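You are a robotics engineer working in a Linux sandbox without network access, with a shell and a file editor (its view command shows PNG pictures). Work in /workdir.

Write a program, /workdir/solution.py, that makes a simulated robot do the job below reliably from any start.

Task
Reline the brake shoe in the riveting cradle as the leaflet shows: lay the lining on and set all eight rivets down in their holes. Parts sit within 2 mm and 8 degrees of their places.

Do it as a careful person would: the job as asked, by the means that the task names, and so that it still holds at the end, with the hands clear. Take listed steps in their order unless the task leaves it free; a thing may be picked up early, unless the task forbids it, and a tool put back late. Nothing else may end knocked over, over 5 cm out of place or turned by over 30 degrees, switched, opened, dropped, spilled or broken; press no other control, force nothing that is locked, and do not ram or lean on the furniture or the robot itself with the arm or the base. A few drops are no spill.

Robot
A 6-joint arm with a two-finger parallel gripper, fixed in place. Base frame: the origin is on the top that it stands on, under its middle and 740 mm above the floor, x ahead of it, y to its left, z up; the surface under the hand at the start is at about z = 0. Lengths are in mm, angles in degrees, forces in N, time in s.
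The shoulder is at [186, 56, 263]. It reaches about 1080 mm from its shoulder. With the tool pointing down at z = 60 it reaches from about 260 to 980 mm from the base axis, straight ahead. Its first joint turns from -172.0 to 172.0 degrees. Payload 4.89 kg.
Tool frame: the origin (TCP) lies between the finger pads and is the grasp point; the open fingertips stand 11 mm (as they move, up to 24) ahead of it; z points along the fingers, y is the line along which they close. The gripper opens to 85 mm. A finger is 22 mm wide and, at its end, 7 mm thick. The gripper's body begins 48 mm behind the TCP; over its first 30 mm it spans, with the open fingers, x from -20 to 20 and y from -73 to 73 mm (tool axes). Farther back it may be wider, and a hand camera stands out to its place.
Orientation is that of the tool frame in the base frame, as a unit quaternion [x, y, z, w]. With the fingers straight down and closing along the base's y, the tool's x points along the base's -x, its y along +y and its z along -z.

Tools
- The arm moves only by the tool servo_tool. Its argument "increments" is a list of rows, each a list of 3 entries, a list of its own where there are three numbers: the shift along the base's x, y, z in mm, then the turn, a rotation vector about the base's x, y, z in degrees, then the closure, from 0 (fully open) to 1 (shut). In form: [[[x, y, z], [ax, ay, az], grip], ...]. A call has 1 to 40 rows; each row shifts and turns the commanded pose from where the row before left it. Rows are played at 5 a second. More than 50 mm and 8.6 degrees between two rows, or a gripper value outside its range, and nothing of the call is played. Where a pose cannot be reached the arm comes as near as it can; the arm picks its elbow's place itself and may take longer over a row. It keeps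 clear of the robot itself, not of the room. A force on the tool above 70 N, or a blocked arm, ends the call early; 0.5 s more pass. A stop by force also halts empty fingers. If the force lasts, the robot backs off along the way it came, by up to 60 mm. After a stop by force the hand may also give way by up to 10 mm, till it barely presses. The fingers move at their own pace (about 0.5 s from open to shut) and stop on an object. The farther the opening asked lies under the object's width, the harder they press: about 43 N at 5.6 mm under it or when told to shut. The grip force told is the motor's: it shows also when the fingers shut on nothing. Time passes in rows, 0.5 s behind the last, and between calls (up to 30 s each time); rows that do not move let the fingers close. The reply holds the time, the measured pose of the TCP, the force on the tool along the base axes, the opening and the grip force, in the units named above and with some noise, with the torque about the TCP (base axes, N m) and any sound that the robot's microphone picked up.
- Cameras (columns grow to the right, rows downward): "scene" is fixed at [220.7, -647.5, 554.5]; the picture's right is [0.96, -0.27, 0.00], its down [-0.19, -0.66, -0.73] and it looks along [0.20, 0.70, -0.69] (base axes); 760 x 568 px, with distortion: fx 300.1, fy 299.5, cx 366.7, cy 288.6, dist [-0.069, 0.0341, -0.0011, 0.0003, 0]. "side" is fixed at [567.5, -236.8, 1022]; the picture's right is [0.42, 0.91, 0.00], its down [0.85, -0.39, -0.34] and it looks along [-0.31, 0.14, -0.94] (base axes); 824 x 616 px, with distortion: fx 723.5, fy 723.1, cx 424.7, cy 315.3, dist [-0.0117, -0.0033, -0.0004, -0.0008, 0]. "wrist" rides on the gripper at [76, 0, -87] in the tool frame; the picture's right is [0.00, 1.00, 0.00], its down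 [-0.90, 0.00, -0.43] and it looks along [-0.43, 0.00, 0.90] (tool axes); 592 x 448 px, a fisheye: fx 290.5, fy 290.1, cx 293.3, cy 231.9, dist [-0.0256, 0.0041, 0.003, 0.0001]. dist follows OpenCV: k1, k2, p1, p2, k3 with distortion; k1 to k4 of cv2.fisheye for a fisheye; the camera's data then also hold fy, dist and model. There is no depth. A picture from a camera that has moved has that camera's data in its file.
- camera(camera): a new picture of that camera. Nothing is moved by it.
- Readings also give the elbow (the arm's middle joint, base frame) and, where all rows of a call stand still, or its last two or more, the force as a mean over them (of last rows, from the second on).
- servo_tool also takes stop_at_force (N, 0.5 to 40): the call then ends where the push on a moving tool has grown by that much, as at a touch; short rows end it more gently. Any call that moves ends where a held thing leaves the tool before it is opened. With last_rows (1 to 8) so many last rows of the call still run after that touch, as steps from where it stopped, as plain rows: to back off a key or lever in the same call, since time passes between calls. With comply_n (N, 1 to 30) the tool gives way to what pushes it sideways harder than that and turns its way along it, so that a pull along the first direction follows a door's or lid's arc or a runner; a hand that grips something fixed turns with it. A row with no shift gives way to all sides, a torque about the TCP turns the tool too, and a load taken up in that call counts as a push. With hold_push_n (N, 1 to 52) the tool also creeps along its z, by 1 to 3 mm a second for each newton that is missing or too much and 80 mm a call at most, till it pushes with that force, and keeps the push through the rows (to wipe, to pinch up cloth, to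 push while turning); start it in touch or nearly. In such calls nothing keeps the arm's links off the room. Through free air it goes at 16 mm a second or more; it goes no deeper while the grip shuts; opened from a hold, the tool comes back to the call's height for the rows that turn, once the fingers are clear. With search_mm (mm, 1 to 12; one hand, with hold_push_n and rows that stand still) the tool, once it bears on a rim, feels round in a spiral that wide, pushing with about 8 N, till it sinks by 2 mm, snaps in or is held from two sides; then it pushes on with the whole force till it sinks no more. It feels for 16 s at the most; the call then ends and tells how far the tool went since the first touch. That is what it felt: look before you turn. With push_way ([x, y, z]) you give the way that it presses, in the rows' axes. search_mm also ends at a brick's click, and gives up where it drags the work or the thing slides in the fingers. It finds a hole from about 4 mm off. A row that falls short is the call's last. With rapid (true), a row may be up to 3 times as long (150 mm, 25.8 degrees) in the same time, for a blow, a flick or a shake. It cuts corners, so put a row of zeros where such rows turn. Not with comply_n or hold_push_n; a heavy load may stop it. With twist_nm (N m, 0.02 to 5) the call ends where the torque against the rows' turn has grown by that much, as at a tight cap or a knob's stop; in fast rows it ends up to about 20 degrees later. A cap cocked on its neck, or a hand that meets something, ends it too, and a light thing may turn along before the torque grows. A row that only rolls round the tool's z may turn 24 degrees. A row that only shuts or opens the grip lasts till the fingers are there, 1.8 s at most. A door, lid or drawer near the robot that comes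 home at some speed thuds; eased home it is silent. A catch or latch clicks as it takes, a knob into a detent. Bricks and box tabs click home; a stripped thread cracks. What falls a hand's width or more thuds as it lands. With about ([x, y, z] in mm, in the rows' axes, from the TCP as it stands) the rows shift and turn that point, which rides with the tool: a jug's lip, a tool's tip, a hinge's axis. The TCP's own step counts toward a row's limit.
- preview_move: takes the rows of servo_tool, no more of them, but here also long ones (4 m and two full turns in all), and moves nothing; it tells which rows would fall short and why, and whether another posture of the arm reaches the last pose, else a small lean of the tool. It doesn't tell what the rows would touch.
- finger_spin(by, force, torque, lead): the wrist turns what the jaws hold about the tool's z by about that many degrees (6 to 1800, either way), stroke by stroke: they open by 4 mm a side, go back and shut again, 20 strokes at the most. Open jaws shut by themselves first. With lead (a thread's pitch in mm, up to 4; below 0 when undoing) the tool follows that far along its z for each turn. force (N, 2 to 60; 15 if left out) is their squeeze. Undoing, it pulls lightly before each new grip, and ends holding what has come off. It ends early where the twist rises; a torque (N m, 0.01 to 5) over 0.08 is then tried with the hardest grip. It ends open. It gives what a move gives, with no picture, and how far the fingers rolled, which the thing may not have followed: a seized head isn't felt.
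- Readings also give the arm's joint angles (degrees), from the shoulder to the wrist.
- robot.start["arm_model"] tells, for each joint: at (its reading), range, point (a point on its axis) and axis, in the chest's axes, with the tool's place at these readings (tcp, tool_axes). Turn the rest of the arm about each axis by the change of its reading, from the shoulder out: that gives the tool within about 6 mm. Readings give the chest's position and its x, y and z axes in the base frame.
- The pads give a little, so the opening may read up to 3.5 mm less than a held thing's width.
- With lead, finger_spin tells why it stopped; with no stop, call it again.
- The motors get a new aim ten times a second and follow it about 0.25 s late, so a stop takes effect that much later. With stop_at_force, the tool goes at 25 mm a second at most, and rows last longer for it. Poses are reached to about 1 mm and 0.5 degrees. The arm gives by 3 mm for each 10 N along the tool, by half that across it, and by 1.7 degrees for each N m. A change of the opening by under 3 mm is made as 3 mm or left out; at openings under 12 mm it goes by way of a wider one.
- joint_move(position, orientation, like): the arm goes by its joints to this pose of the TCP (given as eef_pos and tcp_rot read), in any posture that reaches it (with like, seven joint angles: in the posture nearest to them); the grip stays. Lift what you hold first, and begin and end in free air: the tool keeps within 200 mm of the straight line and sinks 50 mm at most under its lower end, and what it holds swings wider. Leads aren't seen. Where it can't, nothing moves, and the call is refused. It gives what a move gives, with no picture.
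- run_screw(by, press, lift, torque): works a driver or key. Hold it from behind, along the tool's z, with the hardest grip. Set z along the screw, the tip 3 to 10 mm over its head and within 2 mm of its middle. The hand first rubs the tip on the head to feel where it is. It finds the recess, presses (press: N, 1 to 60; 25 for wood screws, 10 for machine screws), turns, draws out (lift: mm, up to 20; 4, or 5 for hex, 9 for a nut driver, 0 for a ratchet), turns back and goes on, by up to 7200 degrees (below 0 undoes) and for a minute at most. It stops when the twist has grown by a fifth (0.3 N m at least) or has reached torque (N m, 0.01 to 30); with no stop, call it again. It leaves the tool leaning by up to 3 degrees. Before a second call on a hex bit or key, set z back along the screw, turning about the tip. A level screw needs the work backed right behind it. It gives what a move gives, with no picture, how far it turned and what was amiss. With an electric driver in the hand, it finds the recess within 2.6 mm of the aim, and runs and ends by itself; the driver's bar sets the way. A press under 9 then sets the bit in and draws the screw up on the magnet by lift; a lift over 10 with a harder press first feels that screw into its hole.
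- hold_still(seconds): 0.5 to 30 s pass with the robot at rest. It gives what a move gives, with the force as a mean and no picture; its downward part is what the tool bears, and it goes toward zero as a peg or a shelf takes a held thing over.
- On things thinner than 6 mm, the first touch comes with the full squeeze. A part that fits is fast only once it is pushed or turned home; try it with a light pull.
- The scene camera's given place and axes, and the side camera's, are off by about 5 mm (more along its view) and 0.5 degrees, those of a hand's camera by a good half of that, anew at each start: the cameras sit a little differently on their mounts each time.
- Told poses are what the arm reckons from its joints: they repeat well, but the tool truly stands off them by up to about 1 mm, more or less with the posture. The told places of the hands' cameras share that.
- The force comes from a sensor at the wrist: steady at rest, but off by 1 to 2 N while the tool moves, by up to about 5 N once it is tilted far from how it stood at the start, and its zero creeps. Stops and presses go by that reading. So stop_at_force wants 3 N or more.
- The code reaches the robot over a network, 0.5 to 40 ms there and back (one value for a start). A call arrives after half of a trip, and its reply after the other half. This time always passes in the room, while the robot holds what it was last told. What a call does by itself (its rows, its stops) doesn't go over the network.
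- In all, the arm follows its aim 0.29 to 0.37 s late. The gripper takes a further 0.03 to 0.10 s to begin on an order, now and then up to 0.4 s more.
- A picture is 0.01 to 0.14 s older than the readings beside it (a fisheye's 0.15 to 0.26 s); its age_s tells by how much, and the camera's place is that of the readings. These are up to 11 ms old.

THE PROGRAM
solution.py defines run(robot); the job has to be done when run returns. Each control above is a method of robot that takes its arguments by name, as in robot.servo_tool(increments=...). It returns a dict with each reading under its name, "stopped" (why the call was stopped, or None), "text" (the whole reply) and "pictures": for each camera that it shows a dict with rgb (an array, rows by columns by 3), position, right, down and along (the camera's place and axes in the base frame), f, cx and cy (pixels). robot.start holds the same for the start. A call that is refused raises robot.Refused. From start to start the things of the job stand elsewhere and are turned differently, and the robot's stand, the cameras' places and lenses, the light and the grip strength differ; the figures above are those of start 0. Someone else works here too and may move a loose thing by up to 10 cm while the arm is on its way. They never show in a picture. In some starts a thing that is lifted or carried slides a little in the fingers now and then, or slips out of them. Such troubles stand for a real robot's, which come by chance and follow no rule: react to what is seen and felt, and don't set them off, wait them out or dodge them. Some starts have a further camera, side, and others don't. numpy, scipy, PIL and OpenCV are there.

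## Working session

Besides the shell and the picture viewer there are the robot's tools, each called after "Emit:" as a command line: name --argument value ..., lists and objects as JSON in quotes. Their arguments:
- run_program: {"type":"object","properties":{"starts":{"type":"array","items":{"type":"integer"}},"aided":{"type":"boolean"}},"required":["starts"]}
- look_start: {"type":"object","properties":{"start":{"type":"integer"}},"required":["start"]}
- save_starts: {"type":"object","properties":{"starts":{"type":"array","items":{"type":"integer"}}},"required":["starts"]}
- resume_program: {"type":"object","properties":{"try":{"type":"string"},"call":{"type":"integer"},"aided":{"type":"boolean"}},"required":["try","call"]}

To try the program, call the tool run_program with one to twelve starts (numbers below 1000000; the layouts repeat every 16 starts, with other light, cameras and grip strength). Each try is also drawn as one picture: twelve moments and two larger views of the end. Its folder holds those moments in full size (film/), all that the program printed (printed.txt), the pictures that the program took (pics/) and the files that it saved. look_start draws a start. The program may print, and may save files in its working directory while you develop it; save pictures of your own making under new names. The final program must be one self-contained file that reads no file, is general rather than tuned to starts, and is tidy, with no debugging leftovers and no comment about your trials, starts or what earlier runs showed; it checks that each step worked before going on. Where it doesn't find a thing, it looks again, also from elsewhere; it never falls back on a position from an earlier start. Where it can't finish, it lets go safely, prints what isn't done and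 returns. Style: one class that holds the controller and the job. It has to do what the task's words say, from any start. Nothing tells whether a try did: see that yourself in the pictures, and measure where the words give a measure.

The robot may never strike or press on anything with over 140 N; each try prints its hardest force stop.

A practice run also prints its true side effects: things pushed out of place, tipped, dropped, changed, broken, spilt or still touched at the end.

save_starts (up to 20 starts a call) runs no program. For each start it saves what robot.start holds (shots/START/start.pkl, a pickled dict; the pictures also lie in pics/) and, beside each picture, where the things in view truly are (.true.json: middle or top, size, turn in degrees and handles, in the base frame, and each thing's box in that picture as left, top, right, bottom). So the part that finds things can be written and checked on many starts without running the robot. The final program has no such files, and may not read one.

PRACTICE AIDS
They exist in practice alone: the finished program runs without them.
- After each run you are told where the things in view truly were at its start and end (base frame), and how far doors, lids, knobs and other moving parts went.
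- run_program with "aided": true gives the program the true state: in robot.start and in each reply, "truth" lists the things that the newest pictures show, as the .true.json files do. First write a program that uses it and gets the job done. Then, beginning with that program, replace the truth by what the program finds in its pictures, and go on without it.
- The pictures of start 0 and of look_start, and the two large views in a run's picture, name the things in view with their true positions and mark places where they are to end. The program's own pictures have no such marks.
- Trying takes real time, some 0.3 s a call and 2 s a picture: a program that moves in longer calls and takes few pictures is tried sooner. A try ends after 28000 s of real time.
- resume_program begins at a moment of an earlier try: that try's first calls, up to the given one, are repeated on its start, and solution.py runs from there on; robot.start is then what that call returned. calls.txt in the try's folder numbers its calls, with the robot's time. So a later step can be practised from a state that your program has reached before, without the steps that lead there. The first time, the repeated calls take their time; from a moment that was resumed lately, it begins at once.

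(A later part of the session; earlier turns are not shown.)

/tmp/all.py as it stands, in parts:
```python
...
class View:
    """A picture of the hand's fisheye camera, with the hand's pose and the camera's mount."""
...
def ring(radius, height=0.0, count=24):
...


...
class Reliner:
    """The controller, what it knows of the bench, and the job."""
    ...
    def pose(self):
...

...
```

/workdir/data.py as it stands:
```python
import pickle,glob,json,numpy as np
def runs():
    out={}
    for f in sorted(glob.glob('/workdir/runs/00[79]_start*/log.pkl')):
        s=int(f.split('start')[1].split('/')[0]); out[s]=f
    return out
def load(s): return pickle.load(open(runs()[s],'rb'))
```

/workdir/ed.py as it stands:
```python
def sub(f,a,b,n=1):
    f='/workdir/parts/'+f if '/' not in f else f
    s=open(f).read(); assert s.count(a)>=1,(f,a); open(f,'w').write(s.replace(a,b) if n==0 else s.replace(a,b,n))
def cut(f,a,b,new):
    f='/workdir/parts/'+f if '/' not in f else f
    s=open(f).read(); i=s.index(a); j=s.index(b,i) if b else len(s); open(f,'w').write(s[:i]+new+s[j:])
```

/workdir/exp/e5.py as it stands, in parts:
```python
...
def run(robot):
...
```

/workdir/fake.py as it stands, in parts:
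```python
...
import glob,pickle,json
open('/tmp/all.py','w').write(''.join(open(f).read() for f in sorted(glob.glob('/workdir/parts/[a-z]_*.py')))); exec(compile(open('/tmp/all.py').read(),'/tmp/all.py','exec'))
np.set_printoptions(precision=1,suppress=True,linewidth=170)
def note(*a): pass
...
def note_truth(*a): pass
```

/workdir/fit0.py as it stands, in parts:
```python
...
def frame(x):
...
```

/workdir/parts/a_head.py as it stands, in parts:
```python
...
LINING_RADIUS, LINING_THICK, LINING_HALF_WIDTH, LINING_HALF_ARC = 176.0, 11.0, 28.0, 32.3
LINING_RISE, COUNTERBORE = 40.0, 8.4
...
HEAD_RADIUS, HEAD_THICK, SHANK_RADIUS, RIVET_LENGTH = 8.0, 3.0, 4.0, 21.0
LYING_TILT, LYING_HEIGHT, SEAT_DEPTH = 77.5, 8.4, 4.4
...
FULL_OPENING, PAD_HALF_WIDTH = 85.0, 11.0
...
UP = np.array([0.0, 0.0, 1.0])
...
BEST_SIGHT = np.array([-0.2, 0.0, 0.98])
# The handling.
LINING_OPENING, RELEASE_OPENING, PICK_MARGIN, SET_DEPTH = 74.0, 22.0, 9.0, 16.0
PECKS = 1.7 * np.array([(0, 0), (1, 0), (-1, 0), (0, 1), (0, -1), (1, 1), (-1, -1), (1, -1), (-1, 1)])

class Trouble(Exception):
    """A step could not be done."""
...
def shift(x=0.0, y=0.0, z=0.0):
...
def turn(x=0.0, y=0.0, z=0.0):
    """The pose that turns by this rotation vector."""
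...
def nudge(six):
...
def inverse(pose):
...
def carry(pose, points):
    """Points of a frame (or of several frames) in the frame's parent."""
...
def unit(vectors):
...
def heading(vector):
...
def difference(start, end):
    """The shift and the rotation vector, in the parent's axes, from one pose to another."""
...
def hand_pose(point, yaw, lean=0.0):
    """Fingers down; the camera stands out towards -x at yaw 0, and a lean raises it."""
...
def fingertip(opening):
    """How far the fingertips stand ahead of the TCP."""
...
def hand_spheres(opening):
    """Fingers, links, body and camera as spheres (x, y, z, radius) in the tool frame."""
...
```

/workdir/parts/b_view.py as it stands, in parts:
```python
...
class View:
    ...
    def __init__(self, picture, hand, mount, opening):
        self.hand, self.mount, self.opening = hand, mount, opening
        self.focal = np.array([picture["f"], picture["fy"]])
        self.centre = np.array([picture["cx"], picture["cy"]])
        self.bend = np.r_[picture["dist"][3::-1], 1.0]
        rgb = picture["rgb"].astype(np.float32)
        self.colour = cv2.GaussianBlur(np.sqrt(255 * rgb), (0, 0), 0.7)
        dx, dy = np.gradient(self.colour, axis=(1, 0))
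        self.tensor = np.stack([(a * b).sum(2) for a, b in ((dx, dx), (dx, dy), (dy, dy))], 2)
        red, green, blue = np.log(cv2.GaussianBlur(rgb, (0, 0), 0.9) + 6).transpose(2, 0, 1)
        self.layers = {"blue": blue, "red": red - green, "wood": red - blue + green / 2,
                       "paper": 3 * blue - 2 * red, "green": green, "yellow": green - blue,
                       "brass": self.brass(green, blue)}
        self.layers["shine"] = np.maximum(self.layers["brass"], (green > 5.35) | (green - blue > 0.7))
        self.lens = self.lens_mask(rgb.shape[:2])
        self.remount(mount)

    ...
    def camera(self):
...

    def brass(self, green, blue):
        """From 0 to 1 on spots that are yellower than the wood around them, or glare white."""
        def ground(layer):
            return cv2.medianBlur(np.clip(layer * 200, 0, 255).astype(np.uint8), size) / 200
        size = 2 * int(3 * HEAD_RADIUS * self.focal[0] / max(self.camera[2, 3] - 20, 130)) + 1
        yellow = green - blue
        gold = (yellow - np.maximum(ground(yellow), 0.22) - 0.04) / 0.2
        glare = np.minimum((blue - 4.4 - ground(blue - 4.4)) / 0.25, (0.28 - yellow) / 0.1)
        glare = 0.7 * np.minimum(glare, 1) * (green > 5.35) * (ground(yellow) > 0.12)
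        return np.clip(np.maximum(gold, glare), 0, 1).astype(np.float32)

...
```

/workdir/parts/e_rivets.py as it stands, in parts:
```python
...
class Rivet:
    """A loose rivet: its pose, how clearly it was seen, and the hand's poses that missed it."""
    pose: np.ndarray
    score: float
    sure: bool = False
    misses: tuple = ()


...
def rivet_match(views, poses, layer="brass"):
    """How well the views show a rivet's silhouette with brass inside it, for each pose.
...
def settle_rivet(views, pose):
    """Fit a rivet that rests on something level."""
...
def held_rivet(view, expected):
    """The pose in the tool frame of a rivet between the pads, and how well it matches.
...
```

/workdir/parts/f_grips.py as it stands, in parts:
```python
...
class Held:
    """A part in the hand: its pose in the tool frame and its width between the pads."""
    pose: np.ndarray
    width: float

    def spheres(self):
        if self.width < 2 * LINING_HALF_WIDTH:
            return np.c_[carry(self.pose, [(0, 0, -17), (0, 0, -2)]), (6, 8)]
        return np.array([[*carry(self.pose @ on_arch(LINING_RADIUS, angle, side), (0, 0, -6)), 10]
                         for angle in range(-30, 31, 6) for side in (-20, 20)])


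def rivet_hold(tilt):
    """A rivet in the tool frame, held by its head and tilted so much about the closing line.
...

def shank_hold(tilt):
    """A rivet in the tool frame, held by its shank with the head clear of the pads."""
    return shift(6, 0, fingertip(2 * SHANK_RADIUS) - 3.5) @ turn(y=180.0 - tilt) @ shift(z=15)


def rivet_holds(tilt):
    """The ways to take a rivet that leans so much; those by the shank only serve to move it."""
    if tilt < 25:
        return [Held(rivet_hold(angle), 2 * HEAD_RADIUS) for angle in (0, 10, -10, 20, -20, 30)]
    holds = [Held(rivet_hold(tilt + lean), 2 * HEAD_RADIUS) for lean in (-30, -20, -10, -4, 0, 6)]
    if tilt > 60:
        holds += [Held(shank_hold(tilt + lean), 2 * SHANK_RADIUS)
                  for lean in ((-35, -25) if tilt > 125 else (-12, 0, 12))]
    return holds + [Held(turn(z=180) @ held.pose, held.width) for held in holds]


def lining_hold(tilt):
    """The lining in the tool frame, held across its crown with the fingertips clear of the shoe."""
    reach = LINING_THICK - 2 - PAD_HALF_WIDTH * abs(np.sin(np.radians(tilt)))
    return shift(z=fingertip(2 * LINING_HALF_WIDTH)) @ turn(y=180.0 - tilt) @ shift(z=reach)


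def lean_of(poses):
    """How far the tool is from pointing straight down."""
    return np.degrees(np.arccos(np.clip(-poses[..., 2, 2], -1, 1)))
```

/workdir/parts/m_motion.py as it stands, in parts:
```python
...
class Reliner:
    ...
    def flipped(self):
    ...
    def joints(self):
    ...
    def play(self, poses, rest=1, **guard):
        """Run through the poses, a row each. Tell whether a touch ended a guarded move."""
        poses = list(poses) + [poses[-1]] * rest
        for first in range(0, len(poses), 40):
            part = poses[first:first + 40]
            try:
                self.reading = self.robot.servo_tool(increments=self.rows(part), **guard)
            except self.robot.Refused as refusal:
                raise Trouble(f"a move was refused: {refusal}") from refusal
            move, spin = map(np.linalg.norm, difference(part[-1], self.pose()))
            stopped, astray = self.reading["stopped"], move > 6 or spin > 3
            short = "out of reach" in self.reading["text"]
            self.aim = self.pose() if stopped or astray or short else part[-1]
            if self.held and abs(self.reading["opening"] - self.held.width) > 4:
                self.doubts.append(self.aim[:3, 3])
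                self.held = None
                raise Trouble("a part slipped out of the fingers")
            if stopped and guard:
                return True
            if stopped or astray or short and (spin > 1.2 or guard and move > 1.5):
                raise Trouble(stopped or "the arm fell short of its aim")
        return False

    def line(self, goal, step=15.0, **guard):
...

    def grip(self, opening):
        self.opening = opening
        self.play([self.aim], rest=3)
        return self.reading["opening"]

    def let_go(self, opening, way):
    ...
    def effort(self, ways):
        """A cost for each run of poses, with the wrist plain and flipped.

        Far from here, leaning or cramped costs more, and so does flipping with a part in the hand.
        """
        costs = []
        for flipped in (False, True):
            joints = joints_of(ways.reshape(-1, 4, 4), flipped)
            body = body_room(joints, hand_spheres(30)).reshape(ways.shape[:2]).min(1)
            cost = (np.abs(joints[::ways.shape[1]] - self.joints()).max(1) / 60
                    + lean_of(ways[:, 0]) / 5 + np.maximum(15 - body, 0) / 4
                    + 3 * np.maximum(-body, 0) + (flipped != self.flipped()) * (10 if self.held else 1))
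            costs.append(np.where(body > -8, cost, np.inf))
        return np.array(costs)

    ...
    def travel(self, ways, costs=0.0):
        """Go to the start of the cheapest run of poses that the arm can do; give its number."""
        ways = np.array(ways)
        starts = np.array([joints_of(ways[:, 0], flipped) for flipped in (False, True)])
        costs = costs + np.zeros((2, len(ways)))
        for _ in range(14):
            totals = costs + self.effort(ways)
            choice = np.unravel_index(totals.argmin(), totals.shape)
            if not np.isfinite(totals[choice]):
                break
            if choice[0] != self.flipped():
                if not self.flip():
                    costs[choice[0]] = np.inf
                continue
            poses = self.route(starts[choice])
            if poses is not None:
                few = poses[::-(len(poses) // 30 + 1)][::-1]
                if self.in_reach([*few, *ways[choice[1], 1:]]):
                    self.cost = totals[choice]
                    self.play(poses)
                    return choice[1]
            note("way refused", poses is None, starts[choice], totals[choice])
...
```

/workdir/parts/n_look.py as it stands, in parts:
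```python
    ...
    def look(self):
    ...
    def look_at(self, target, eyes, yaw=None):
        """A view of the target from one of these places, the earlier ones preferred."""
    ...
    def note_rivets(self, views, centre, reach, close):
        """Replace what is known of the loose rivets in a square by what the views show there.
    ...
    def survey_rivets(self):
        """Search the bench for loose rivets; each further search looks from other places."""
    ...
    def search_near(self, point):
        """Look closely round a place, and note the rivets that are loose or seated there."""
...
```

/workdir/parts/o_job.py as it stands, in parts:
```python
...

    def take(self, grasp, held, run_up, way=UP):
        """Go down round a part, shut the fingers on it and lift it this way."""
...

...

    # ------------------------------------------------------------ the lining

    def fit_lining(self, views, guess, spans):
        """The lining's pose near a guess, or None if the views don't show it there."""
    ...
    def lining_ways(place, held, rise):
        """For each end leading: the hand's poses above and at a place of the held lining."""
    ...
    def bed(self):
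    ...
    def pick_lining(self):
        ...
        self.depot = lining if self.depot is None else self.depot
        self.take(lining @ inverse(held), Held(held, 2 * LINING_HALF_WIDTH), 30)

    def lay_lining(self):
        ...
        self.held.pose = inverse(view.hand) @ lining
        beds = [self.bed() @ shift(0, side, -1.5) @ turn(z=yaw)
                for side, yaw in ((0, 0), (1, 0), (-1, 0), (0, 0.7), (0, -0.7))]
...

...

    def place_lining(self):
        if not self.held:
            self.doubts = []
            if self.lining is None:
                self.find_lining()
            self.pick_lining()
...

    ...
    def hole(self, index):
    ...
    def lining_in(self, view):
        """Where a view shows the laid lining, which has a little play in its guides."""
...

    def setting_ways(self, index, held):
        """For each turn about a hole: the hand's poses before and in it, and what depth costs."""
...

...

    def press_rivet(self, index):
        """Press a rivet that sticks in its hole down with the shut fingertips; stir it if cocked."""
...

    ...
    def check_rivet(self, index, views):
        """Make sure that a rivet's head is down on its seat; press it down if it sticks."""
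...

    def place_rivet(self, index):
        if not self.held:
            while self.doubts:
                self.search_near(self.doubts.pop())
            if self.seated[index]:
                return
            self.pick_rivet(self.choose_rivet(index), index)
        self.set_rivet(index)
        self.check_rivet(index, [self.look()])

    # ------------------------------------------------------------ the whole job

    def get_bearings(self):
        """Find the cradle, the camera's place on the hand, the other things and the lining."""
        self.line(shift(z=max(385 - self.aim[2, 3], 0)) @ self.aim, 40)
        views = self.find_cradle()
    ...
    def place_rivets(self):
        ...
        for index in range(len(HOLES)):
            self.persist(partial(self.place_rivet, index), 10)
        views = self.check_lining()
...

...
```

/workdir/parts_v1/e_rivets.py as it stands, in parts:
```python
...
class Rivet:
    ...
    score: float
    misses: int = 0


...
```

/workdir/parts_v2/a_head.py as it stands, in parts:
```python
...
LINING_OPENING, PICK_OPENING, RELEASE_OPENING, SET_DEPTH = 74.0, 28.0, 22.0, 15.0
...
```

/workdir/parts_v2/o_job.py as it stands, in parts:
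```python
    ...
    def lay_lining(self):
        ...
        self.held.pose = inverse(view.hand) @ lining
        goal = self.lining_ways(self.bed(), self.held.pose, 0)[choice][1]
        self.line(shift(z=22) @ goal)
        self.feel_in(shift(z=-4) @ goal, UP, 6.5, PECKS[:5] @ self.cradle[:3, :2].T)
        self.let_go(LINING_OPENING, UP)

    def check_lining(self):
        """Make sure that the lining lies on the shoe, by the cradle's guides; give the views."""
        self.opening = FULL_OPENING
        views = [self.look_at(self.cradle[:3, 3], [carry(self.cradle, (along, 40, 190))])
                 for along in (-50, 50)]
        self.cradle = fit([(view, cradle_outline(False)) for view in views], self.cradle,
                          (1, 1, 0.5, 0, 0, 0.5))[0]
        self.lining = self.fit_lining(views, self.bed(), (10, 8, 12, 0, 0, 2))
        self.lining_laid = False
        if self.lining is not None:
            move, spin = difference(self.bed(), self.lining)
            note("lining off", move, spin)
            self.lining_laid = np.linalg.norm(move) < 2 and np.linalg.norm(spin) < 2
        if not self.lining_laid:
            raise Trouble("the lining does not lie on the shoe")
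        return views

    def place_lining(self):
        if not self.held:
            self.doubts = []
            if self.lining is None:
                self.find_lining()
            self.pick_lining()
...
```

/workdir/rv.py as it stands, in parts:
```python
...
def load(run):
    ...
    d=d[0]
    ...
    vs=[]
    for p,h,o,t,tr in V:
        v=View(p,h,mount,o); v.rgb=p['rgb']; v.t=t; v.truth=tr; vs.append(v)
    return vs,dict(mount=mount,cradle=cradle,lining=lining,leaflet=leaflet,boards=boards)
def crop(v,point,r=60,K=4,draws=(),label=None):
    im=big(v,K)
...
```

View /workdir/v/a.png

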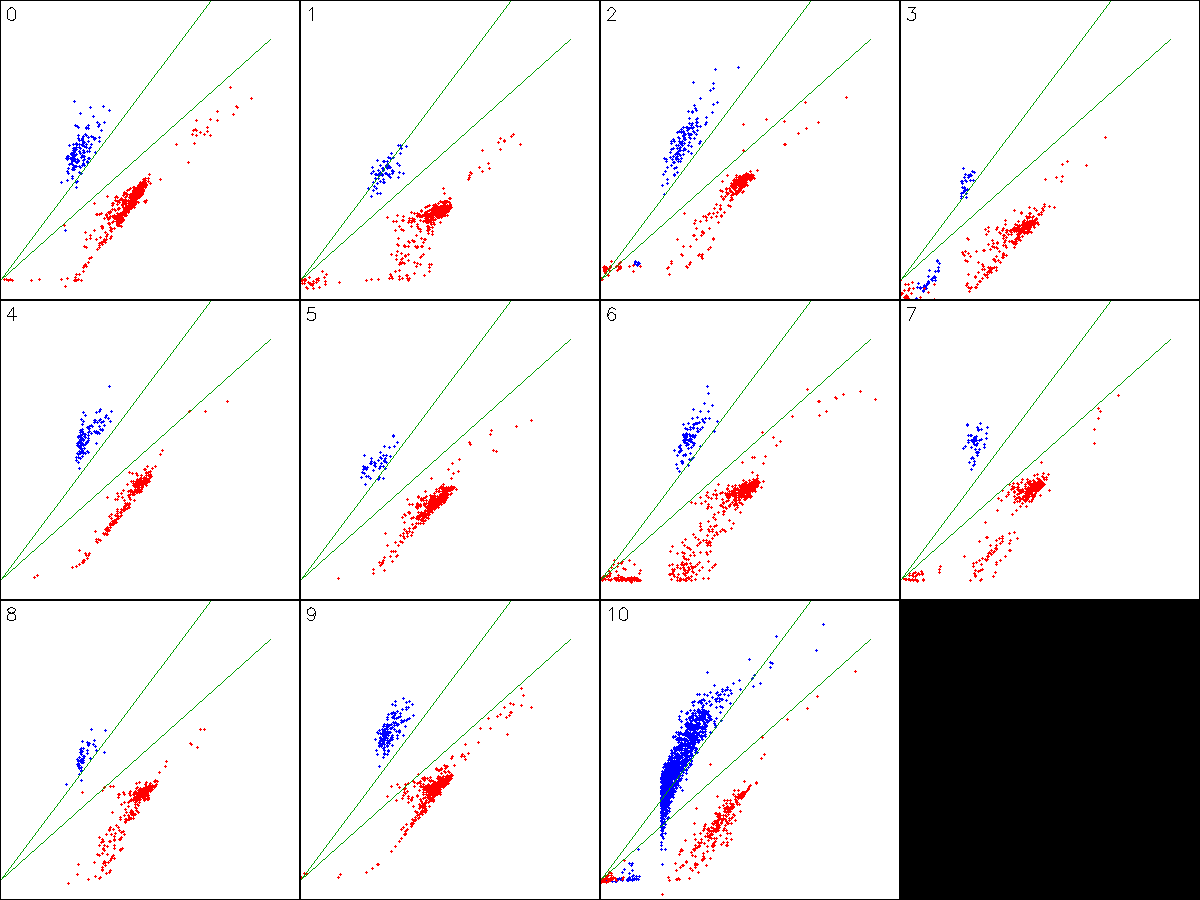

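```bash
cd /workdir && cp -r parts parts_v3 && cat dev.py t8.py | head -70; cat > t10.py <<'E'
"""re-run note_rivets on saved views and compare with the truth"""
from rv import *
import re,sys,glob
from multiprocessing import Pool
def one(run):
    vs,st=load(run); out=[]
    L=open('runs/%s/notes.txt'%run).read().split('\n'); jobs=[]
    for k,l in enumerate(L):
        m=re.match(r'\d+s c\d+ #(\d+) rivets',l)
        if m: jobs.append((int(m[1]),' board ' in L[k-1]))
    for i,survey in jobs[:int(sys.argv[2]) if len(sys.argv)>2 else 7]:
        me=Reliner.__new__(Reliner); me.__dict__.update(st); me.rivets=[]; me.seated=[False]*8
        if me.lining is None: continue
        views=vs[i-6:i+1] if survey else vs[i-2:i+1]
        T={tuple(t['centre']):t for v in views for t in v.truth if t['name'].endswith('rivet')}
        for k in range(8): me.seated[k]=any(np.linalg.norm(np.array(c)-carry(me.hole(k),(0,0,-15)))<4 for c in T)
        if survey: centre,reach=me.cradle[:3,3],540
        else:
            A=sum(np.eye(3)-np.outer(d,d) for d in [v.hand[:3,:3]@unit(BEST_SIGHT) for v in views]); b=sum((np.eye(3)-np.outer(d,d))@v.camera[:3,3] for v,d in [(v,v.hand[:3,:3]@unit(BEST_SIGHT)) for v in views])
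            centre,reach=np.linalg.solve(A,b),130
        me.note_rivets(views,centre,reach,not survey)
        T={c:t for c,t in T.items() if np.abs(np.array(c)-centre)[:2].max()<reach-12 and not any(np.linalg.norm(np.array(c)-carry(me.hole(k),(0,0,-15)))<4 for k in range(8))}
        s=''; hit=set()
        for r in me.rivets:
            c=carry(r.pose,(0,0,-10.5)); n=min(T,key=lambda q:np.linalg.norm(c-q)) if T else (1e9,0,0)
            if np.linalg.norm(c-n)<7:
                hit.add(n); tilt=np.degrees(np.arccos(np.clip(r.pose[2,2],-1,1)))
                s+=' %.2f'%r.score+('(d%.0f t%.0f/%d)'%(np.linalg.norm(c-n),tilt,T[n]['tilt']) if np.linalg.norm(c-n)>3 or abs(tilt-T[n]['tilt'])>12 else '')
            elif np.abs(c-centre)[:2].max()<reach-12: s+=' FALSE%.2f%s'%(r.score,c.round().astype(int))
        s+=''.join(' MISS%s t%d'%([int(x) for x in c],T[c]['tilt']) for c in T if c not in hit)
        out.append('#%d%s%s'%(i,'S' if survey else '',s))
    return run[4:]+' '+' | '.join(out)
runs=[d.split('/')[1] for d in sorted(glob.glob('runs/%s*'%sys.argv[1]))]
with Pool(4) as p:
    for r in p.map(one,runs): print(r)
E
python3 - <<'E'
from ed import *
sub('b_view.py','self.brass(green, blue)}','self.brass(red, green, blue)}')
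sub('b_view.py','''    def brass(self, green, blue):
        """From 0 to 1 on spots that are yellower than the wood around them, or glare white."""''','''    def brass(self, red, green, blue):
        """From 0 to 1 on spots that are yellower than the wood around and not brown, or glare."""''')
sub('b_view.py','''        glare = np.minimum((blue''','''        gold = np.minimum(gold, (0.6 * yellow - 0.04 - (red - green)) / 0.08)
        glare = np.minimum((blue''')
E
./build.sh; nproc; time python3 t10.py 019
```

```text
import glob,pickle,sys
LENS_RADIUS=305
for f in sorted(glob.glob('/workdir/parts/[a-l]_*.py')): exec(compile(open(f).read(),f,'exec'))
from data import runs,load
from mont import mont
np.set_printoptions(precision=2,suppress=True,linewidth=170)
def rpose(r):
    P=shift(*r['eef_pos']); P[:3,:3]=Rotation.from_quat(r['tcp_rot']).as_matrix(); return P
_c={}
def views(s,mount=None):
    log,T=load(s)
    st=pickle.load(open('/workdir/shots/0/start.pkl','rb'))
    nom=inverse(rpose(st))@camera_pose(st['pictures']['wrist'])
    out=[]
    for n,r,p,t in log:
        v=View(p,camera_pose(p)@inverse(nom),nom if mount is None else mount,r['opening']); v.tag=n; v.rgb=p['rgb']; v.reading=r; out.append(v)
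    return out,T
def get(T,n): return [t for t in T if n in t['name']]
def tpose(t,z=0): return shift(*t['centre'][:2],z)@turn(z=t['yaw'])
def draw(im,px,col=(0,0,255),k=1):
    for u in np.reshape(px,(-1,2)):
        if np.isfinite(u).all() and abs(u).max()<2000: cv2.circle(im,tuple(((u+.5)*k*8-4).round().astype(int)),6,col,-1,cv2.LINE_AA,3)
def big(v,k=1): return cv2.resize(v.rgb[...,::-1],None,fx=k,fy=k,interpolation=cv2.INTER_CUBIC)
"""can a dropped rivet be taken? random resting places"""
from fake import *
import sys,time,fake,collections
class V:
    def __init__(s,h): s.hand=h
def rig(s):
    me=world(s); put(me,hand_pose((400,0,300),0)); state=dict(f=False)
    me.flipped=lambda: state['f']; me.depot=me.loose_lining
    def play(poses,rest=1,**k):
        me.aim=poses[-1]; me.reading['opening']=me.opening or want[0]; me.reading["eef_pos"]=me.aim[:3,3]; me.reading["tcp_rot"]=Rotation.from_matrix(me.aim[:3,:3]).as_quat(); return False
    me.play=play; fl=me.flip; tk=me.take
    def take(g,h,*a): want[0]=h.width; tk(g,h,*a)
    me.take=take
    def flip():
        ok=fl(); state['f']^=ok; return ok
    me.flip=flip; me.look=lambda: V(me.aim)
    fake.settle_rivet=lambda v,p:p; fake.rivet_match=lambda v,p,l=0:[1.]
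    return me
want=[16]
if __name__=='__main__':
  rng=np.random.default_rng(int(sys.argv[1])); C=collections.Counter()
  for n in range(int(sys.argv[2])):
    me=rig(rng.choice([16,17,18,19,20,21,22,23,24,25,43])); q=me.rivets.pop(rng.integers(len(me.rivets)))
    while 1:
        p=q.pose[:3,3]+rng.uniform()*(me.cradle[:3,3]-q.pose[:3,3])+rng.normal(0,25,3); g=me.grounds_at(p)
        down=rng.uniform()<.3
        P=shift(*p[:2],rng.choice(g))@turn(z=rng.uniform(0,360))@(turn(x=180) if down else shift(z=LYING_HEIGHT)@turn(y=LYING_TILT))
        pts=carry(P,np.vstack([ring(7.5,-1.5,8),ring(3.7,-20,8),ring(3.7,-11,8)])); d=me.distance(pts)
        if d.min()>-0.5 and d[:9].min()<2 and (down or d[9:18].min()<2) and np.hypot(*(P[:2,3]-SHOULDER[:2]))>130: break
    r=Rivet(P,.9,True); me.rivets.append(r); out=[]
    fake.note=lambda *a: out.append(f"c{a[7]:.0f} L{a[9]:.0f} h{a[11]:.0f} w{a[13]:.0f}") if a[0]=='pick' else out.append(f"aside L{a[2]:.0f} up{a[3]:.1f}") if a[0]=='aside' else None
    try:
        me.pick_rivet(r,6); w,c=me.setting_ways(6,me.held.pose)
        try: me.travel(w,c); res='set'
        except Trouble: me.put_aside(); res='aside'
    except Trouble as e: res='FAIL '+('aside' if me.held else 'pick')
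    C[down,res]+=1
    if res!='set' and (len(sys.argv)>3 or 'FAIL' in res): print('down' if down else 'lie',P[:3,3].round(),'cr',carry(inverse(me.cradle),P[:3,3])[:2].round(),'bd',carry(inverse(me.boards[0][0]),P[:3,3])[:2].round(),out,res)
  print(C)
1698 solution.py
2
Still running in the background as job /tmp/bash_jobs.1000/6c0801d64696 (pid 5202).
```

```bash
cd /workdir && top -bn1 | head -12 | tail -6; kill -- -$(cat /tmp/bash_jobs.1000/6c0801d64696/pid); free -g | head -2; sed -i 's/^with Pool(4) as p:/if 1:/; s/    for r in p.map(one,runs): print(r)/    for r in runs: print(one(r),flush=True)/' t10.py; time timeout 500 python3 t10.py 019_start10
```

```text
  PID USER      PR  NI    VIRT    RES    SHR S  %CPU  %MEM     TIME+ COMMAND
    1 root      10 -10   65972  13948  10128 S   0.0   0.3   0:50.36 process_a+
    2 root      20   0       0      0      0 S   0.0   0.0   0:00.00 kthreadd
    3 root      20   0       0      0      0 S   0.0   0.0   0:00.00 pool_work+
    4 root       0 -20       0      0      0 I   0.0   0.0   0:00.00 kworker/R+
    5 root       0 -20       0      0      0 I   0.0   0.0   0:00.00 kworker/R+
               total        used        free      shared  buff/cache   available
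Mem:               3           0           3           0           0           2Traceback (most recent call last):
  File "/workdir/t10.py", line 35, in <module>
    for r in runs: print(one(r),flush=True)
                         ~~~^^^
  File "/workdir/t10.py", line 12, in one
    me=Reliner.__new__(Reliner); me.__dict__.update(st); me.rivets=[]; me.seated=[False]*8
       ^^^^^^^
NameError: name 'Reliner' is not defined

real	0m4.434s
user	0m3.697s
sys	0m0.683s
```

```bash
cd /workdir && python3 - <<'E'
from ed import *
sub('/workdir/rv.py','''    vs=[]
    for p,h,o,t,tr in V:
        v=View(p,h,mount,o); v.rgb=p['rgb']; v.t=t; v.truth=tr; vs.append(v)
    return vs,''','''    class Lazy:
        def __len__(s): return len(V)
        def __getitem__(s,i):
            if isinstance(i,slice): return [s[k] for k in range(*i.indices(len(V)))]
            p,h,o,t,tr=V[i]; v=View(p,h,mount,o); v.rgb=p['rgb']; v.t=t; v.truth=tr; return v
    return Lazy(),''')
sub('/workdir/dev.py',"[a-l]_*.py","[a-z]_*.py")
sub('/workdir/dev.py',"from data import","note=lambda *a:None\nfrom data import")
E
time timeout 550 python3 t10.py 019 6
```

```text
Traceback (most recent call last):
  File "/workdir/t10.py", line 2, in <module>
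    from rv import *
  File "/workdir/rv.py", line 3, in <module>
    from dev import *
  File "/workdir/dev.py", line 3, in <module>
    for f in sorted(glob.glob('/workdir/parts/[a-z]_*.py')): exec(compile(open(f).read(),f,'exec'))
                                                                  ~~~~~~~^^^^^^^^^^^^^^^^^^^^^^^^^
  File "/workdir/parts/n_look.py", line 4
    def look(self):
IndentationError: unexpected indent

real	0m0.606s
user	0m0.714s
sys	0m0.091s
```

```bash
cd /workdir && python3 - <<'E'
from ed import *
sub('/workdir/dev.py',"for f in sorted(glob.glob('/workdir/parts/[a-z]_*.py')): exec(compile(open(f).read(),f,'exec'))","exec(compile(''.join(open(f).read() for f in sorted(glob.glob('/workdir/parts/[a-z]_*.py'))),'/workdir/solution.py','exec'))")
E
time timeout 550 python3 t10.py 019 6
```

```text
start0 #15S 0.94 0.92 0.91 0.90 0.89 0.84 0.79 0.76 | #28 0.71 | #36 0.72 | #42 0.86 0.73 | #48 0.71 0.70 | #52 0.94 0.79
start1 #15S 0.90 0.88 0.87 0.89 0.85 0.84 0.81 0.78 | #25 0.78
start10 #20S 0.91 0.82 0.83 0.80 0.78 0.65 0.64 0.59 | #33 0.81 0.42 FALSE0.37[ 251 -439    1] | #43 0.49 | #53 | #57 | #61
start11 
start2 #16S 0.85 0.84 0.81 0.80 0.78 0.70 0.69 0.68
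start3 #20S 0.88 0.82 0.79 0.74 0.73 0.72 0.65 0.60 | #36 0.76 0.56 | #40 0.63
start4 #16S 0.94 0.92 0.91 0.89 0.82 0.79 0.77 0.62 | #41 0.79
start5 #18S 0.88 0.84 0.81 0.80 0.85 0.77 0.76 0.55 | #39 0.89 0.67 | #50 0.88 | #54 0.85 | #57 0.88
start6 #20S 0.90 0.86 0.83 0.83 0.80 0.79 0.79 0.72 | #30 0.84 0.84 | #37 0.66
start7 #15S 0.86 0.84 0.86 0.81 0.81 0.74 0.72 0.68
start8 #15S 0.87 0.86 0.84 0.80 0.77 0.77 0.74 0.56 | #39 0.62
start9 #16S 0.91 0.90 0.87 0.87 0.81 0.80 0.78 0.58 | #31 0.79 0.72 0.67
real	0m56.583s
user	0m56.013s
sys	0m0.897s
```

```bash
cd /workdir && python3 - <<'E'
from ed import *
sub('b_view.py','''        return np.clip(np.maximum(gold, glare), 0, 1).astype(np.float32)''','''        brass = np.clip(np.maximum(gold, glare), 0, 1).astype(np.float32)
        return cv2.morphologyEx(brass, cv2.MORPH_CLOSE, np.ones((3, 3)))''')
E
time timeout 550 python3 t10.py 019 9
```

```text
start0 #15S 0.94 0.92 0.91 0.90 0.89 0.84 0.79 0.76 | #28 0.71 | #36 0.72 | #42 0.86 0.73 | #48 0.72 0.71 | #52 0.94 0.79 | #55 0.80 | #61 0.76 0.74 0.73 | #67 0.84 0.80 0.78 0.54
start1 #15S 0.90 0.88 0.87 0.89 0.85 0.84 0.81 0.78 | #25 0.78
start10 #20S 0.91 0.82 0.84 0.80 0.78 0.65 0.64 0.59 | #33 0.81 0.45 FALSE0.37[ 251 -439    1] | #43 0.49 | #53 | #57 | #61 | #65 0.64 | #69 | #73 0.62 FALSE0.37[ 249 -437    1] FALSE0.36[ 237 -264   22]
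start11 
start2 #16S 0.85 0.84 0.81 0.80 0.78 0.70 0.69 0.68
start3 #20S 0.88 0.82 0.79 0.74 0.73 0.72 0.65 0.61 | #36 0.76 0.57 | #40 0.63
start4 #16S 0.94 0.92 0.91 0.89 0.82 0.79 0.77 0.61 | #41 0.80
start5 #18S 0.88 0.84 0.81 0.80 0.85 0.77 0.76 0.55 | #39 0.90 0.69 | #50 0.88 | #54 0.85 | #57 0.88
start6 #20S 0.90 0.86 0.83 0.83 0.80 0.79 0.79 0.72 | #30 0.84 0.84 | #37 0.65
start7 #15S 0.86 0.84 0.86 0.81 0.81 0.74 0.73 0.68
start8 #15S 0.87 0.86 0.84 0.80 0.77 0.77 0.74 0.56 | #39 0.62
start9 #16S 0.91 0.90 0.87 0.87 0.81 0.80 0.78 0.58 | #31 0.79 0.72 0.67
real	1m9.885s
user	1m9.452s
sys	0m0.919s
```

```bash
cd /workdir && python3 - <<'E'
from ed import *
# ---- grips
cut('f_grips.py','def shank_hold','def lining_hold','''def rivet_holds(tilt):
    """The ways to take a rivet that leans so much by its head, as its poses in the tool frame."""
    if tilt < 25:
        return [rivet_hold(angle) for angle in (0, 10, -10, 20, -20, 30)]
    holds = [rivet_hold(tilt + lean) for lean in (-30, -20, -10, -4, 0, 6)]
    return holds + [turn(z=180) @ hold for hold in holds]


def pinches(rivet):
    """All ways in which the pads meet a rivet from opposite sides: poses, openings and costs."""
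    def contact(points, among, side):
        reach = np.where(among, side * points[..., 1], -99)
        touching = reach > reach.max(1, keepdims=True) - 0.6
        return (points * touching[..., None]).sum(1) / touching.sum(1, keepdims=True), touching

    skin = np.vstack([ring(HEAD_RADIUS, -depth) for depth in (0, HEAD_THICK)]
                     + [ring(SHANK_RADIUS, -depth, 12) for depth in range(6, 22, 3)])
    leans = [np.eye(4)] + [turn(*spin) for lean in (12, 24, 36, 48) for spin in ring(lean, 0, 12)[1:]]
    turns = np.array([turn(z=heading(rivet[:3, 2])) @ lean @ hand_pose((0, 0, 0), yaw)
                      for lean in leans for yaw in range(0, 360, 15)])
    grasps, openings, costs = [], [], []
    for along, across, depth in product((-1.5, -10, -16), (0, -4, 4, -8, 8), (1.5, 3.5, 6)):
        tips = shift(*carry(rivet, (0, 0, along))) @ turns @ shift(across, 0, depth)
        points = carry(inverse(tips), carry(rivet, skin))
        margin = np.minimum(PAD_HALF_WIDTH - np.abs(points[..., 0]), -points[..., 2])
        (left, on_left), (right, on_right) = (contact(points, margin > 0, side) for side in (1, -1))
        high, low = (contact(points, margin > -1.5, side)[0][:, 1] for side in (1, -1))
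        cover = np.minimum((margin * on_left).max(1), (margin * on_right).max(1))
        skew = np.degrees(np.arccos(np.clip(unit(left - right)[:, 1], -1, 1)))
        tips[:, :3, 3] += tips[:, :3, 1] * (high + low)[:, None] / 2
        good = (cover > 1) & (skew < 35)
        grasps.append(tips[good] @ shift(z=-fingertip(2 * HEAD_RADIUS)))
        openings.append(3 * np.ceil(np.maximum(high - low + 5, 14)[good] / 3))
        costs.append((skew / 4 + 5 * np.maximum(3 - cover, 0))[good])
    return map(np.concatenate, (grasps, openings, costs))


''')
sub('f_grips.py','''    width: float

    def spheres(self):
        if self.width < 2 * LINING_HALF_WIDTH:''','''    width: float
    failures: int = 0

    def is_rivet(self):
        return self.width < LINING_HALF_WIDTH

    def spheres(self):
        if self.is_rivet():''')
sub('e_rivets.py','''"""A loose rivet: its pose, how clearly it was seen, and the hand's poses that missed it."""''','''"""A loose rivet: its pose, how clearly it was seen, and how often the hand failed to take it."""''')
sub('e_rivets.py','misses: tuple = ()','misses: int = 0')
# ---- motion
sub('m_motion.py','''        self.doubts = []
''','''        self.doubts = []
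        self.attempt, self.mishaps = self.aim, []
''')
sub('m_motion.py','''abs(self.reading["opening"] - self.held.width) > 4:''','''self.reading["opening"] < self.held.width / 5:''')
sub('m_motion.py','''        Far from here, leaning or cramped costs more, and so does flipping with a part in the hand.
        """
        costs = []
''','''        Far from here, leaning or cramped costs more; so does flipping with a part in the hand,
        and so does whatever is like an attempt that went wrong.
        """
        costs, burden = [], lean_of(ways[:, 0]) / 5
        for mishap in self.mishaps:
            change = inverse(mishap) @ ways[:, 0]
            burden += 4 * ((np.linalg.norm(change[:, :3, 3], axis=1) < 45) & (change[:, 0, 0] > 0.8))
''')
sub('m_motion.py','''                    + lean_of(ways[:, 0]) / 5 + np.maximum(15 - body, 0) / 4
                    + 3 * np.maximum(-body, 0) + (flipped != self.flipped()) * (10 if self.held else 1))''','''                    + burden + np.maximum(15 - body, 0) / 4 + 3 * np.maximum(-body, 0)
                    + (flipped != self.flipped()) * (10 if self.held else 1))''')
sub('m_motion.py','''                    self.cost = totals[choice]
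''','''                    self.cost = totals[choice]
                    self.attempt = ways[choice[1], 0]
''')
sub('m_motion.py','''    def grip(self, opening):''','''    def feel_round(self):
        """Press the held part down and feel round in a spiral till it sinks."""
        self.play([self.aim], rest=2, hold_push_n=10, search_mm=4, push_way=[0, 0, -1])
        self.aim = self.pose()

    def grip(self, opening):''')
# ---- job
cut('o_job.py','    def take(self','    # ------------------------------------------------------------ the lining','''    def take(self, grasp, part, widths, run_up, way):
        """Go down round a part, shut the fingers on it and lift it this way."""
        self.line(grasp @ shift(z=-run_up))
        self.line(self.lag() @ grasp, 4, stop_at_force=8)
        if np.linalg.norm(difference(self.pose(), grasp)[0]) > 3:
            raise Trouble("the fingers met something on the way to a part")
        opening, width = self.opening, self.grip(0.0)
        if not widths[0] < width < widths[1]:
            self.grip(opening)
            raise Trouble("the part is not between the fingers")
        self.held = Held(inverse(grasp) @ part, width)
        self.line(shift(*way * 35) @ self.aim, 8)

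    def present(self, plan):
        """Bring the held part before a place; the plan gives the ways there and their costs.

        Gives the hand's goal and, if a rivet was made out in the fingers, the view of it.
        """
        for _ in range(2):
            ways, costs = plan()
            goal = ways[self.travel(ways, costs)][1]
            if not self.held.is_rivet():
                return goal, None
            view = self.look()
            seen, match = held_rivet(view, self.held.pose)
            move, spin = difference(self.held.pose, seen)
            note("held", match, move, spin, "cost", self.cost, "lean", lean_of(goal), self.joints())
            note_truth(view, self.held.pose, seen)
            if match < 0.25:
                return goal, None
            goal, self.held.pose = goal @ self.held.pose @ inverse(seen), seen
            if np.linalg.norm(move) < 1.5 and np.linalg.norm(spin) < 6:
                break
        return goal, view

    def resting_ways(self):
        """Ways to put the held part where the lining lay at first, a rivet as upright as may be."""
        places, costs = [self.depot, self.depot @ turn(z=180)], 0.0
        if self.held.is_rivet():
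            rests = ((RIVET_LENGTH, 0, 0), (LYING_HEIGHT + 1, LYING_TILT, 25), (8.5, 120, 40))
            places, costs = zip(*[
                (self.depot @ shift(along, 0, height - LINING_RISE) @ turn(z=yaw) @ turn(y=tilt)
                 @ turn(z=spin), cost) for along in (0, 45, -45) for height, tilt, cost in rests
                for yaw in range(0, 360 if tilt else 1, 30) for spin in range(0, 360, 20)])
        goals = np.array(places) @ inverse(self.held.pose)
        free = (self.room(goals, hand_spheres(self.held.width + 12)) > 0) & (lean_of(goals) < 65)
        return np.stack([shift(z=40) @ goals, goals], 1), np.where(free, costs, np.inf)

    def put_aside(self):
        """Put the held part down in the open, to be taken anew."""
        goal = self.present(self.resting_ways)[0]
        note("aside", goal[:3, 3], lean_of(goal), (goal @ self.held.pose)[2, 2])
        self.line(shift(z=12) @ goal)
        self.line(self.lag() @ shift(z=-1) @ goal, 2, stop_at_force=5)
        self.doubts.append(carry(goal, self.held.pose[:3, 3]))
        self.let_go(self.held.width + 12, -goal[:3, 2])

''')
sub('o_job.py','''        self.take(lining @ inverse(held), Held(held, 2 * LINING_HALF_WIDTH), 30)''','''        self.take(lining @ inverse(held), lining, LINING_WIDTHS, 30, UP)''')
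cut('o_job.py','        beds = [self.bed() @ shift(0, side','    def place_lining','''        goal = self.lining_ways(self.bed(), self.held.pose, 0)[choice][1]
        self.line(shift(z=20) @ goal, 6)
        self.line(self.lag() @ shift(z=-1.5) @ goal, 2.5, stop_at_force=6)
        for searches_left in (2, 1, 0):
            note("push", 2 - searches_left, "left", self.pose()[2, 3] - goal[2, 3])
            if self.pose()[2, 3] - goal[2, 3] < 2:
                return self.let_go(LINING_OPENING, UP)
            if searches_left:
                self.feel_round()
        self.line(shift(z=25) @ self.aim, 8)
        raise Trouble("the lining does not go down between its guides")

    def check_lining(self):
        """Make sure that the lining lies on the shoe, between the guides; give the views."""
        self.opening, self.lining_laid = FULL_OPENING, False
        views = [self.look_at(self.cradle[:3, 3], [carry(self.cradle, (along, 40, 190))])
                 for along in (-50, 50)]
        seen = [self.fit_lining([view], self.bed(), (6, 6, 8, 0, 0, 2)) for view in views]
        offsets = [np.r_[difference(np.eye(4), inverse(self.bed()) @ lining)]
                   for lining in seen if lining is not None]
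        note("lining off", *offsets)
        if not offsets or (np.abs(np.mean(offsets, 0)) > LINING_PLAY).any():
            raise Trouble("the lining does not lie on the shoe")
        self.lining, self.lining_laid = self.bed() @ nudge(np.mean(offsets, 0)), True
        return views

''')
cut('o_job.py','    def setting_ways','    def press_rivet','''    def setting_ways(self, index, held=None):
        """For each turn about a hole: the hand's poses before and in it, and what depth costs."""
        hole, held = self.hole(index), self.held.pose if held is None else held
        depths = np.arange(SET_DEPTH + 2, 12.4, -0.25)
        goals = np.array([[hole @ turn(z=spin) @ shift(z=RIVET_LENGTH - depth) @ inverse(held)
                           for depth in depths] for spin in range(0, 360, 15)])
        free = self.room(goals, hand_spheres(RELEASE_OPENING)) > 0.3
        deepest = free.argmax(1)
        goals = goals[np.arange(len(goals)), deepest]
        ways = np.stack([shift(*hole[:3, 2] * (SET_DEPTH + 12)) @ goals, goals], 1)
        short = np.maximum(SET_DEPTH - depths[deepest], 0)
        return ways, np.where(free.any(1), 5 * short + short ** 2, np.inf)

    def crowding(self, grasps, opening):
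        """What it costs that the open hand comes close to things on its way to these grasps."""
        passing = np.stack([grasps, grasps @ shift(z=-12), grasps @ shift(z=-30)], 1)
        room = self.room(passing, hand_spheres(opening)).min(1)
        return np.where(room > 0.5, np.maximum(7 - room, 0) ** 2 / 3, np.inf)

    def head_grips(self, rivet, index):
        """Grasps of a rivet's head, their openings, and their costs with its setting counted in."""
        tilt = np.degrees(np.arccos(np.clip(rivet[2, 2], -1, 1)))
        level = shift(*rivet[:3, 3]) @ turn(z=heading(rivet[:3, 2])) @ turn(y=tilt)
        grasps, costs = [], []
        for held in rivet_holds(tilt):
            turned = np.array([level @ turn(z=spin) @ inverse(held) for spin in range(0, 360, 10)])
            picking = np.where(lean_of(turned) < 45, self.crowding(turned, PICK_OPENING), np.inf)
            setting = np.zeros(2)
            if np.isfinite(picking).any():
                ways, depth_costs = self.setting_ways(index, held)
                setting = (self.effort(ways) + depth_costs).min(1)
                setting = np.minimum(setting, min(setting.min() + 10, 40 + held[2, 2] * 10))
            grasps += list(turned)
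            costs.append(picking + setting[:, None])
        return np.array(grasps), np.full(len(grasps), PICK_OPENING), np.hstack(costs)

    def any_grips(self, rivet):
        """The best grasps that at least serve to move a rivet, their openings and their costs."""
        grasps, openings, costs = pinches(rivet)
        tips = np.array([(x, y, fingertip(16), 0) for x in (-11, 11) for y in (-10, 10)])
        costs[self.room(grasps, tips) < -2] = np.inf
        for opening in np.unique(openings):
            these = (openings == opening) & np.isfinite(costs)
            costs[these] += self.crowding(grasps[these], opening)
        these = np.isfinite(costs)
        grasps, openings, costs = grasps[these], openings[these], costs[these]
        best = np.argsort(costs + self.effort(grasps[:, None] @ shift(z=-25)).min(0))[:400]
        return grasps[best], openings[best], costs[best]

    def choose_rivet(self, index):
        """The rivet to take next. One on the cradle is in the way; one that lies suits an outer hole."""
        def trouble(rivet):
            place, upright = rivet.pose[:3, 3], rivet.pose[2, 2]
            blocking = np.linalg.norm(place - self.hole(index)[:3, 3]) < 25
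            return (rivet.misses + max(0.65 - rivet.score, 0) * 5 + (upright < -0.7)
                    + (upright < 0.7) * (1.5 if index < 4 else -0.2) - 4 * (place[2] > 50)
                    - 20 * blocking + np.linalg.norm(place[:2] - self.aim[:2, 3]) / 5000)

        while not self.rivets or not (rivet := min(self.rivets, key=trouble)).sure:
            if self.rivets:
                self.rivets.remove(rivet)
                self.search_near(rivet.pose[:3, 3])
            elif self.surveys < 7:
                self.survey_rivets()
            else:
                raise Trouble("no further rivet is found")
        return rivet

    def pick_rivet(self, rivet, index):
        """Take a rivet by its head, for this hole; where that can't be, move it into the open."""
        self.rivets.remove(rivet)
        grasps, openings, costs = self.head_grips(rivet.pose, index)
        awkward = rivet.misses > 1 or not np.isfinite(costs).any()
        if awkward:
            grasps, openings, costs = self.any_grips(rivet.pose)
        self.rivets.append(rivet)
        self.opening, rivet.misses, rivet.sure = PICK_OPENING, rivet.misses + 1, False
        if not len(grasps):
            raise Trouble("a rivet lies where the fingers cannot take it")
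        choice = self.travel(np.stack([grasps @ shift(z=-55), grasps], 1), costs)
        view = self.look()
        pose = settle_rivet([view], rivet.pose)
        match, moved = rivet_match([view], pose[None], "shine")[0], difference(rivet.pose, pose)
        note("pick", rivet.pose[:3, 3], "match", match, *moved, "cost", self.cost, "lean", lean_of(grasps[choice]),
             "hold", lean_of(inverse(grasps[choice]) @ rivet.pose), self.joints(), awkward, openings[choice])
        self.doubts.append(pose[:3, 3])
        if match < 0.3 or np.linalg.norm(moved[0]) > 4:
            raise Trouble("a rivet is not as it was seen")
        grasp, self.opening = pose @ inverse(rivet.pose) @ grasps[choice], openings[choice]
        self.take(grasp, pose, RIVET_WIDTHS, 16, pose[:3, 2] if pose[2, 2] > 0.5 else -grasp[:3, 2])
        self.doubts.pop()
        self.rivets.remove(rivet)
        if awkward or abs(self.held.width - 2 * HEAD_RADIUS) > 2:
            self.held.failures = 2

    def set_rivet(self, index):
        """Put the held rivet's shank into a hole as far as the fingers allow; let it drop home."""
        self.held.failures += 1
        goal, view = self.present(partial(self.setting_ways, index))
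        if view is None:
            raise Trouble("the rivet is not made out in the hand")
        correction = self.lining_in(view) @ inverse(self.lining)
        hole, goal = correction @ self.hole(index), correction @ goal
        axis, side = hole[:3, 2], goal[:3, 1]
        depth = -carry(inverse(hole) @ goal @ self.held.pose, (0, 0, -RIVET_LENGTH))[2]
        note("set", index, "depth", depth, "lining", hole[:3, 3] - self.hole(index)[:3, 3])
        self.line(shift(*axis * (depth - 2)) @ goal, 6)
        lag = self.lag()
        for count, offset in enumerate(PECKS @ [np.cross(side, axis), side]):
            aim = lag @ shift(*offset) @ goal
            if count:
                height = (self.aim[:3, 3] - aim[:3, 3]) @ axis + 3
                self.play([shift(*axis * 3) @ self.aim, shift(*axis * height) @ aim])
            self.line(aim, 2.5, stop_at_force=10)
            note("push", count, "left", (self.pose()[:3, 3] - goal[:3, 3]) @ axis)
            if (self.pose()[:3, 3] - goal[:3, 3]) @ axis < 1.8 + 0.2 * count:
                return self.let_go(RELEASE_OPENING, axis)
        self.line(shift(*axis * depth) @ self.aim, 8)
        self.doubts.append(hole[:3, 3])
        raise Trouble("a rivet does not go into its hole")

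''')
cut('o_job.py','    def place_rivet(self','    # ------------------------------------------------------------ the whole','''    def place_rivet(self, index):
        if self.held and self.held.failures > 1:
            self.put_aside()
        if not self.held:
            while self.doubts:
                self.search_near(self.doubts.pop())
            if self.seated[index]:
                return
            self.pick_rivet(self.choose_rivet(index), index)
            if self.held.failures:
                raise Trouble("a rivet has to be put down and taken anew")
        self.set_rivet(index)
        self.check_rivet(index, [self.look()])

''')
sub('o_job.py','''            except Trouble:
                with suppress(Trouble):
                    self.opening =''','''            except Trouble:
                self.mishaps.append(self.attempt)
                with suppress(Trouble):
                    self.opening =''')
sub('o_job.py','partial(self.place_rivet, index), 10)','partial(self.place_rivet, index), 16)')
sub('a_head.py','''LINING_OPENING, RELEASE_OPENING, PICK_MARGIN, SET_DEPTH = 74.0, 22.0, 9.0, 16.0
''','''LINING_OPENING, PICK_OPENING, RELEASE_OPENING, SET_DEPTH = 74.0, 25.0, 22.0, 16.0
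LINING_WIDTHS, RIVET_WIDTHS = (52.0, 59.0), (2.0, 24.0)
LINING_PLAY = (4.0, 4.0, 3.0, 2.5, 2.0, 2.0)
''')
E
cat fake.py | head -30
```

```text
"""the controller against a kinematic stand-in, with true places"""
import glob,pickle,json
open('/tmp/all.py','w').write(''.join(open(f).read() for f in sorted(glob.glob('/workdir/parts/[a-z]_*.py')))); exec(compile(open('/tmp/all.py').read(),'/tmp/all.py','exec'))
np.set_printoptions(precision=1,suppress=True,linewidth=170)
def note(*a): pass
ST=pickle.load(open('/workdir/shots/0/start.pkl','rb'))
class Fake:
    Refused=KeyError
    def __init__(s): s.start=dict(ST); s.P=None; s.rows=0
    def preview_move(s,increments): return dict(text='ok')
    def servo_tool(s,increments,**k):
        for m,r,g in increments:
            s.P[:3,:3]=turn(*r)[:3,:3]@s.P[:3,:3]; s.P[:3,3]+=m; s.rows+=1
        return dict(eef_pos=s.P[:3,3].tolist(),tcp_rot=Rotation.from_matrix(s.P[:3,:3]).as_quat(),stopped=None,opening=max(85*(1-g),16),force=[0,0,0])
def truth(s):
    T={}
    for f in glob.glob(f'/workdir/shots/{s}/pics/*.true.json'):
        d=json.load(open(f)); d=d if isinstance(d,list) else d['things']
        for t in d: T[(t['name'],tuple(t.get('centre',t.get('middle'))))]=t
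    return list(T.values())
def world(s):
    from data import load
    T=load(s)[1]
    r=Fake(); me=Reliner(r); r.P=me.aim.copy()
    g=lambda n:[t for t in T if t['name'].endswith(n)]
    P=lambda t,z=0:shift(*t['centre'][:2],z)@turn(z=t['yaw'])
    me.cradle=P(g('cradle')[0],98)
    if me.cradle[:2,1]@(me.cradle[:2,3]-SHOULDER[:2])<0: me.cradle=me.cradle@turn(z=180)
    me.lining=me.cradle@shift(z=11); me.loose_lining=P(g('lining')[0],52)
    lf=g('leaflet')[0]; me.leaflet=P(lf)@shift(y=-101)
```

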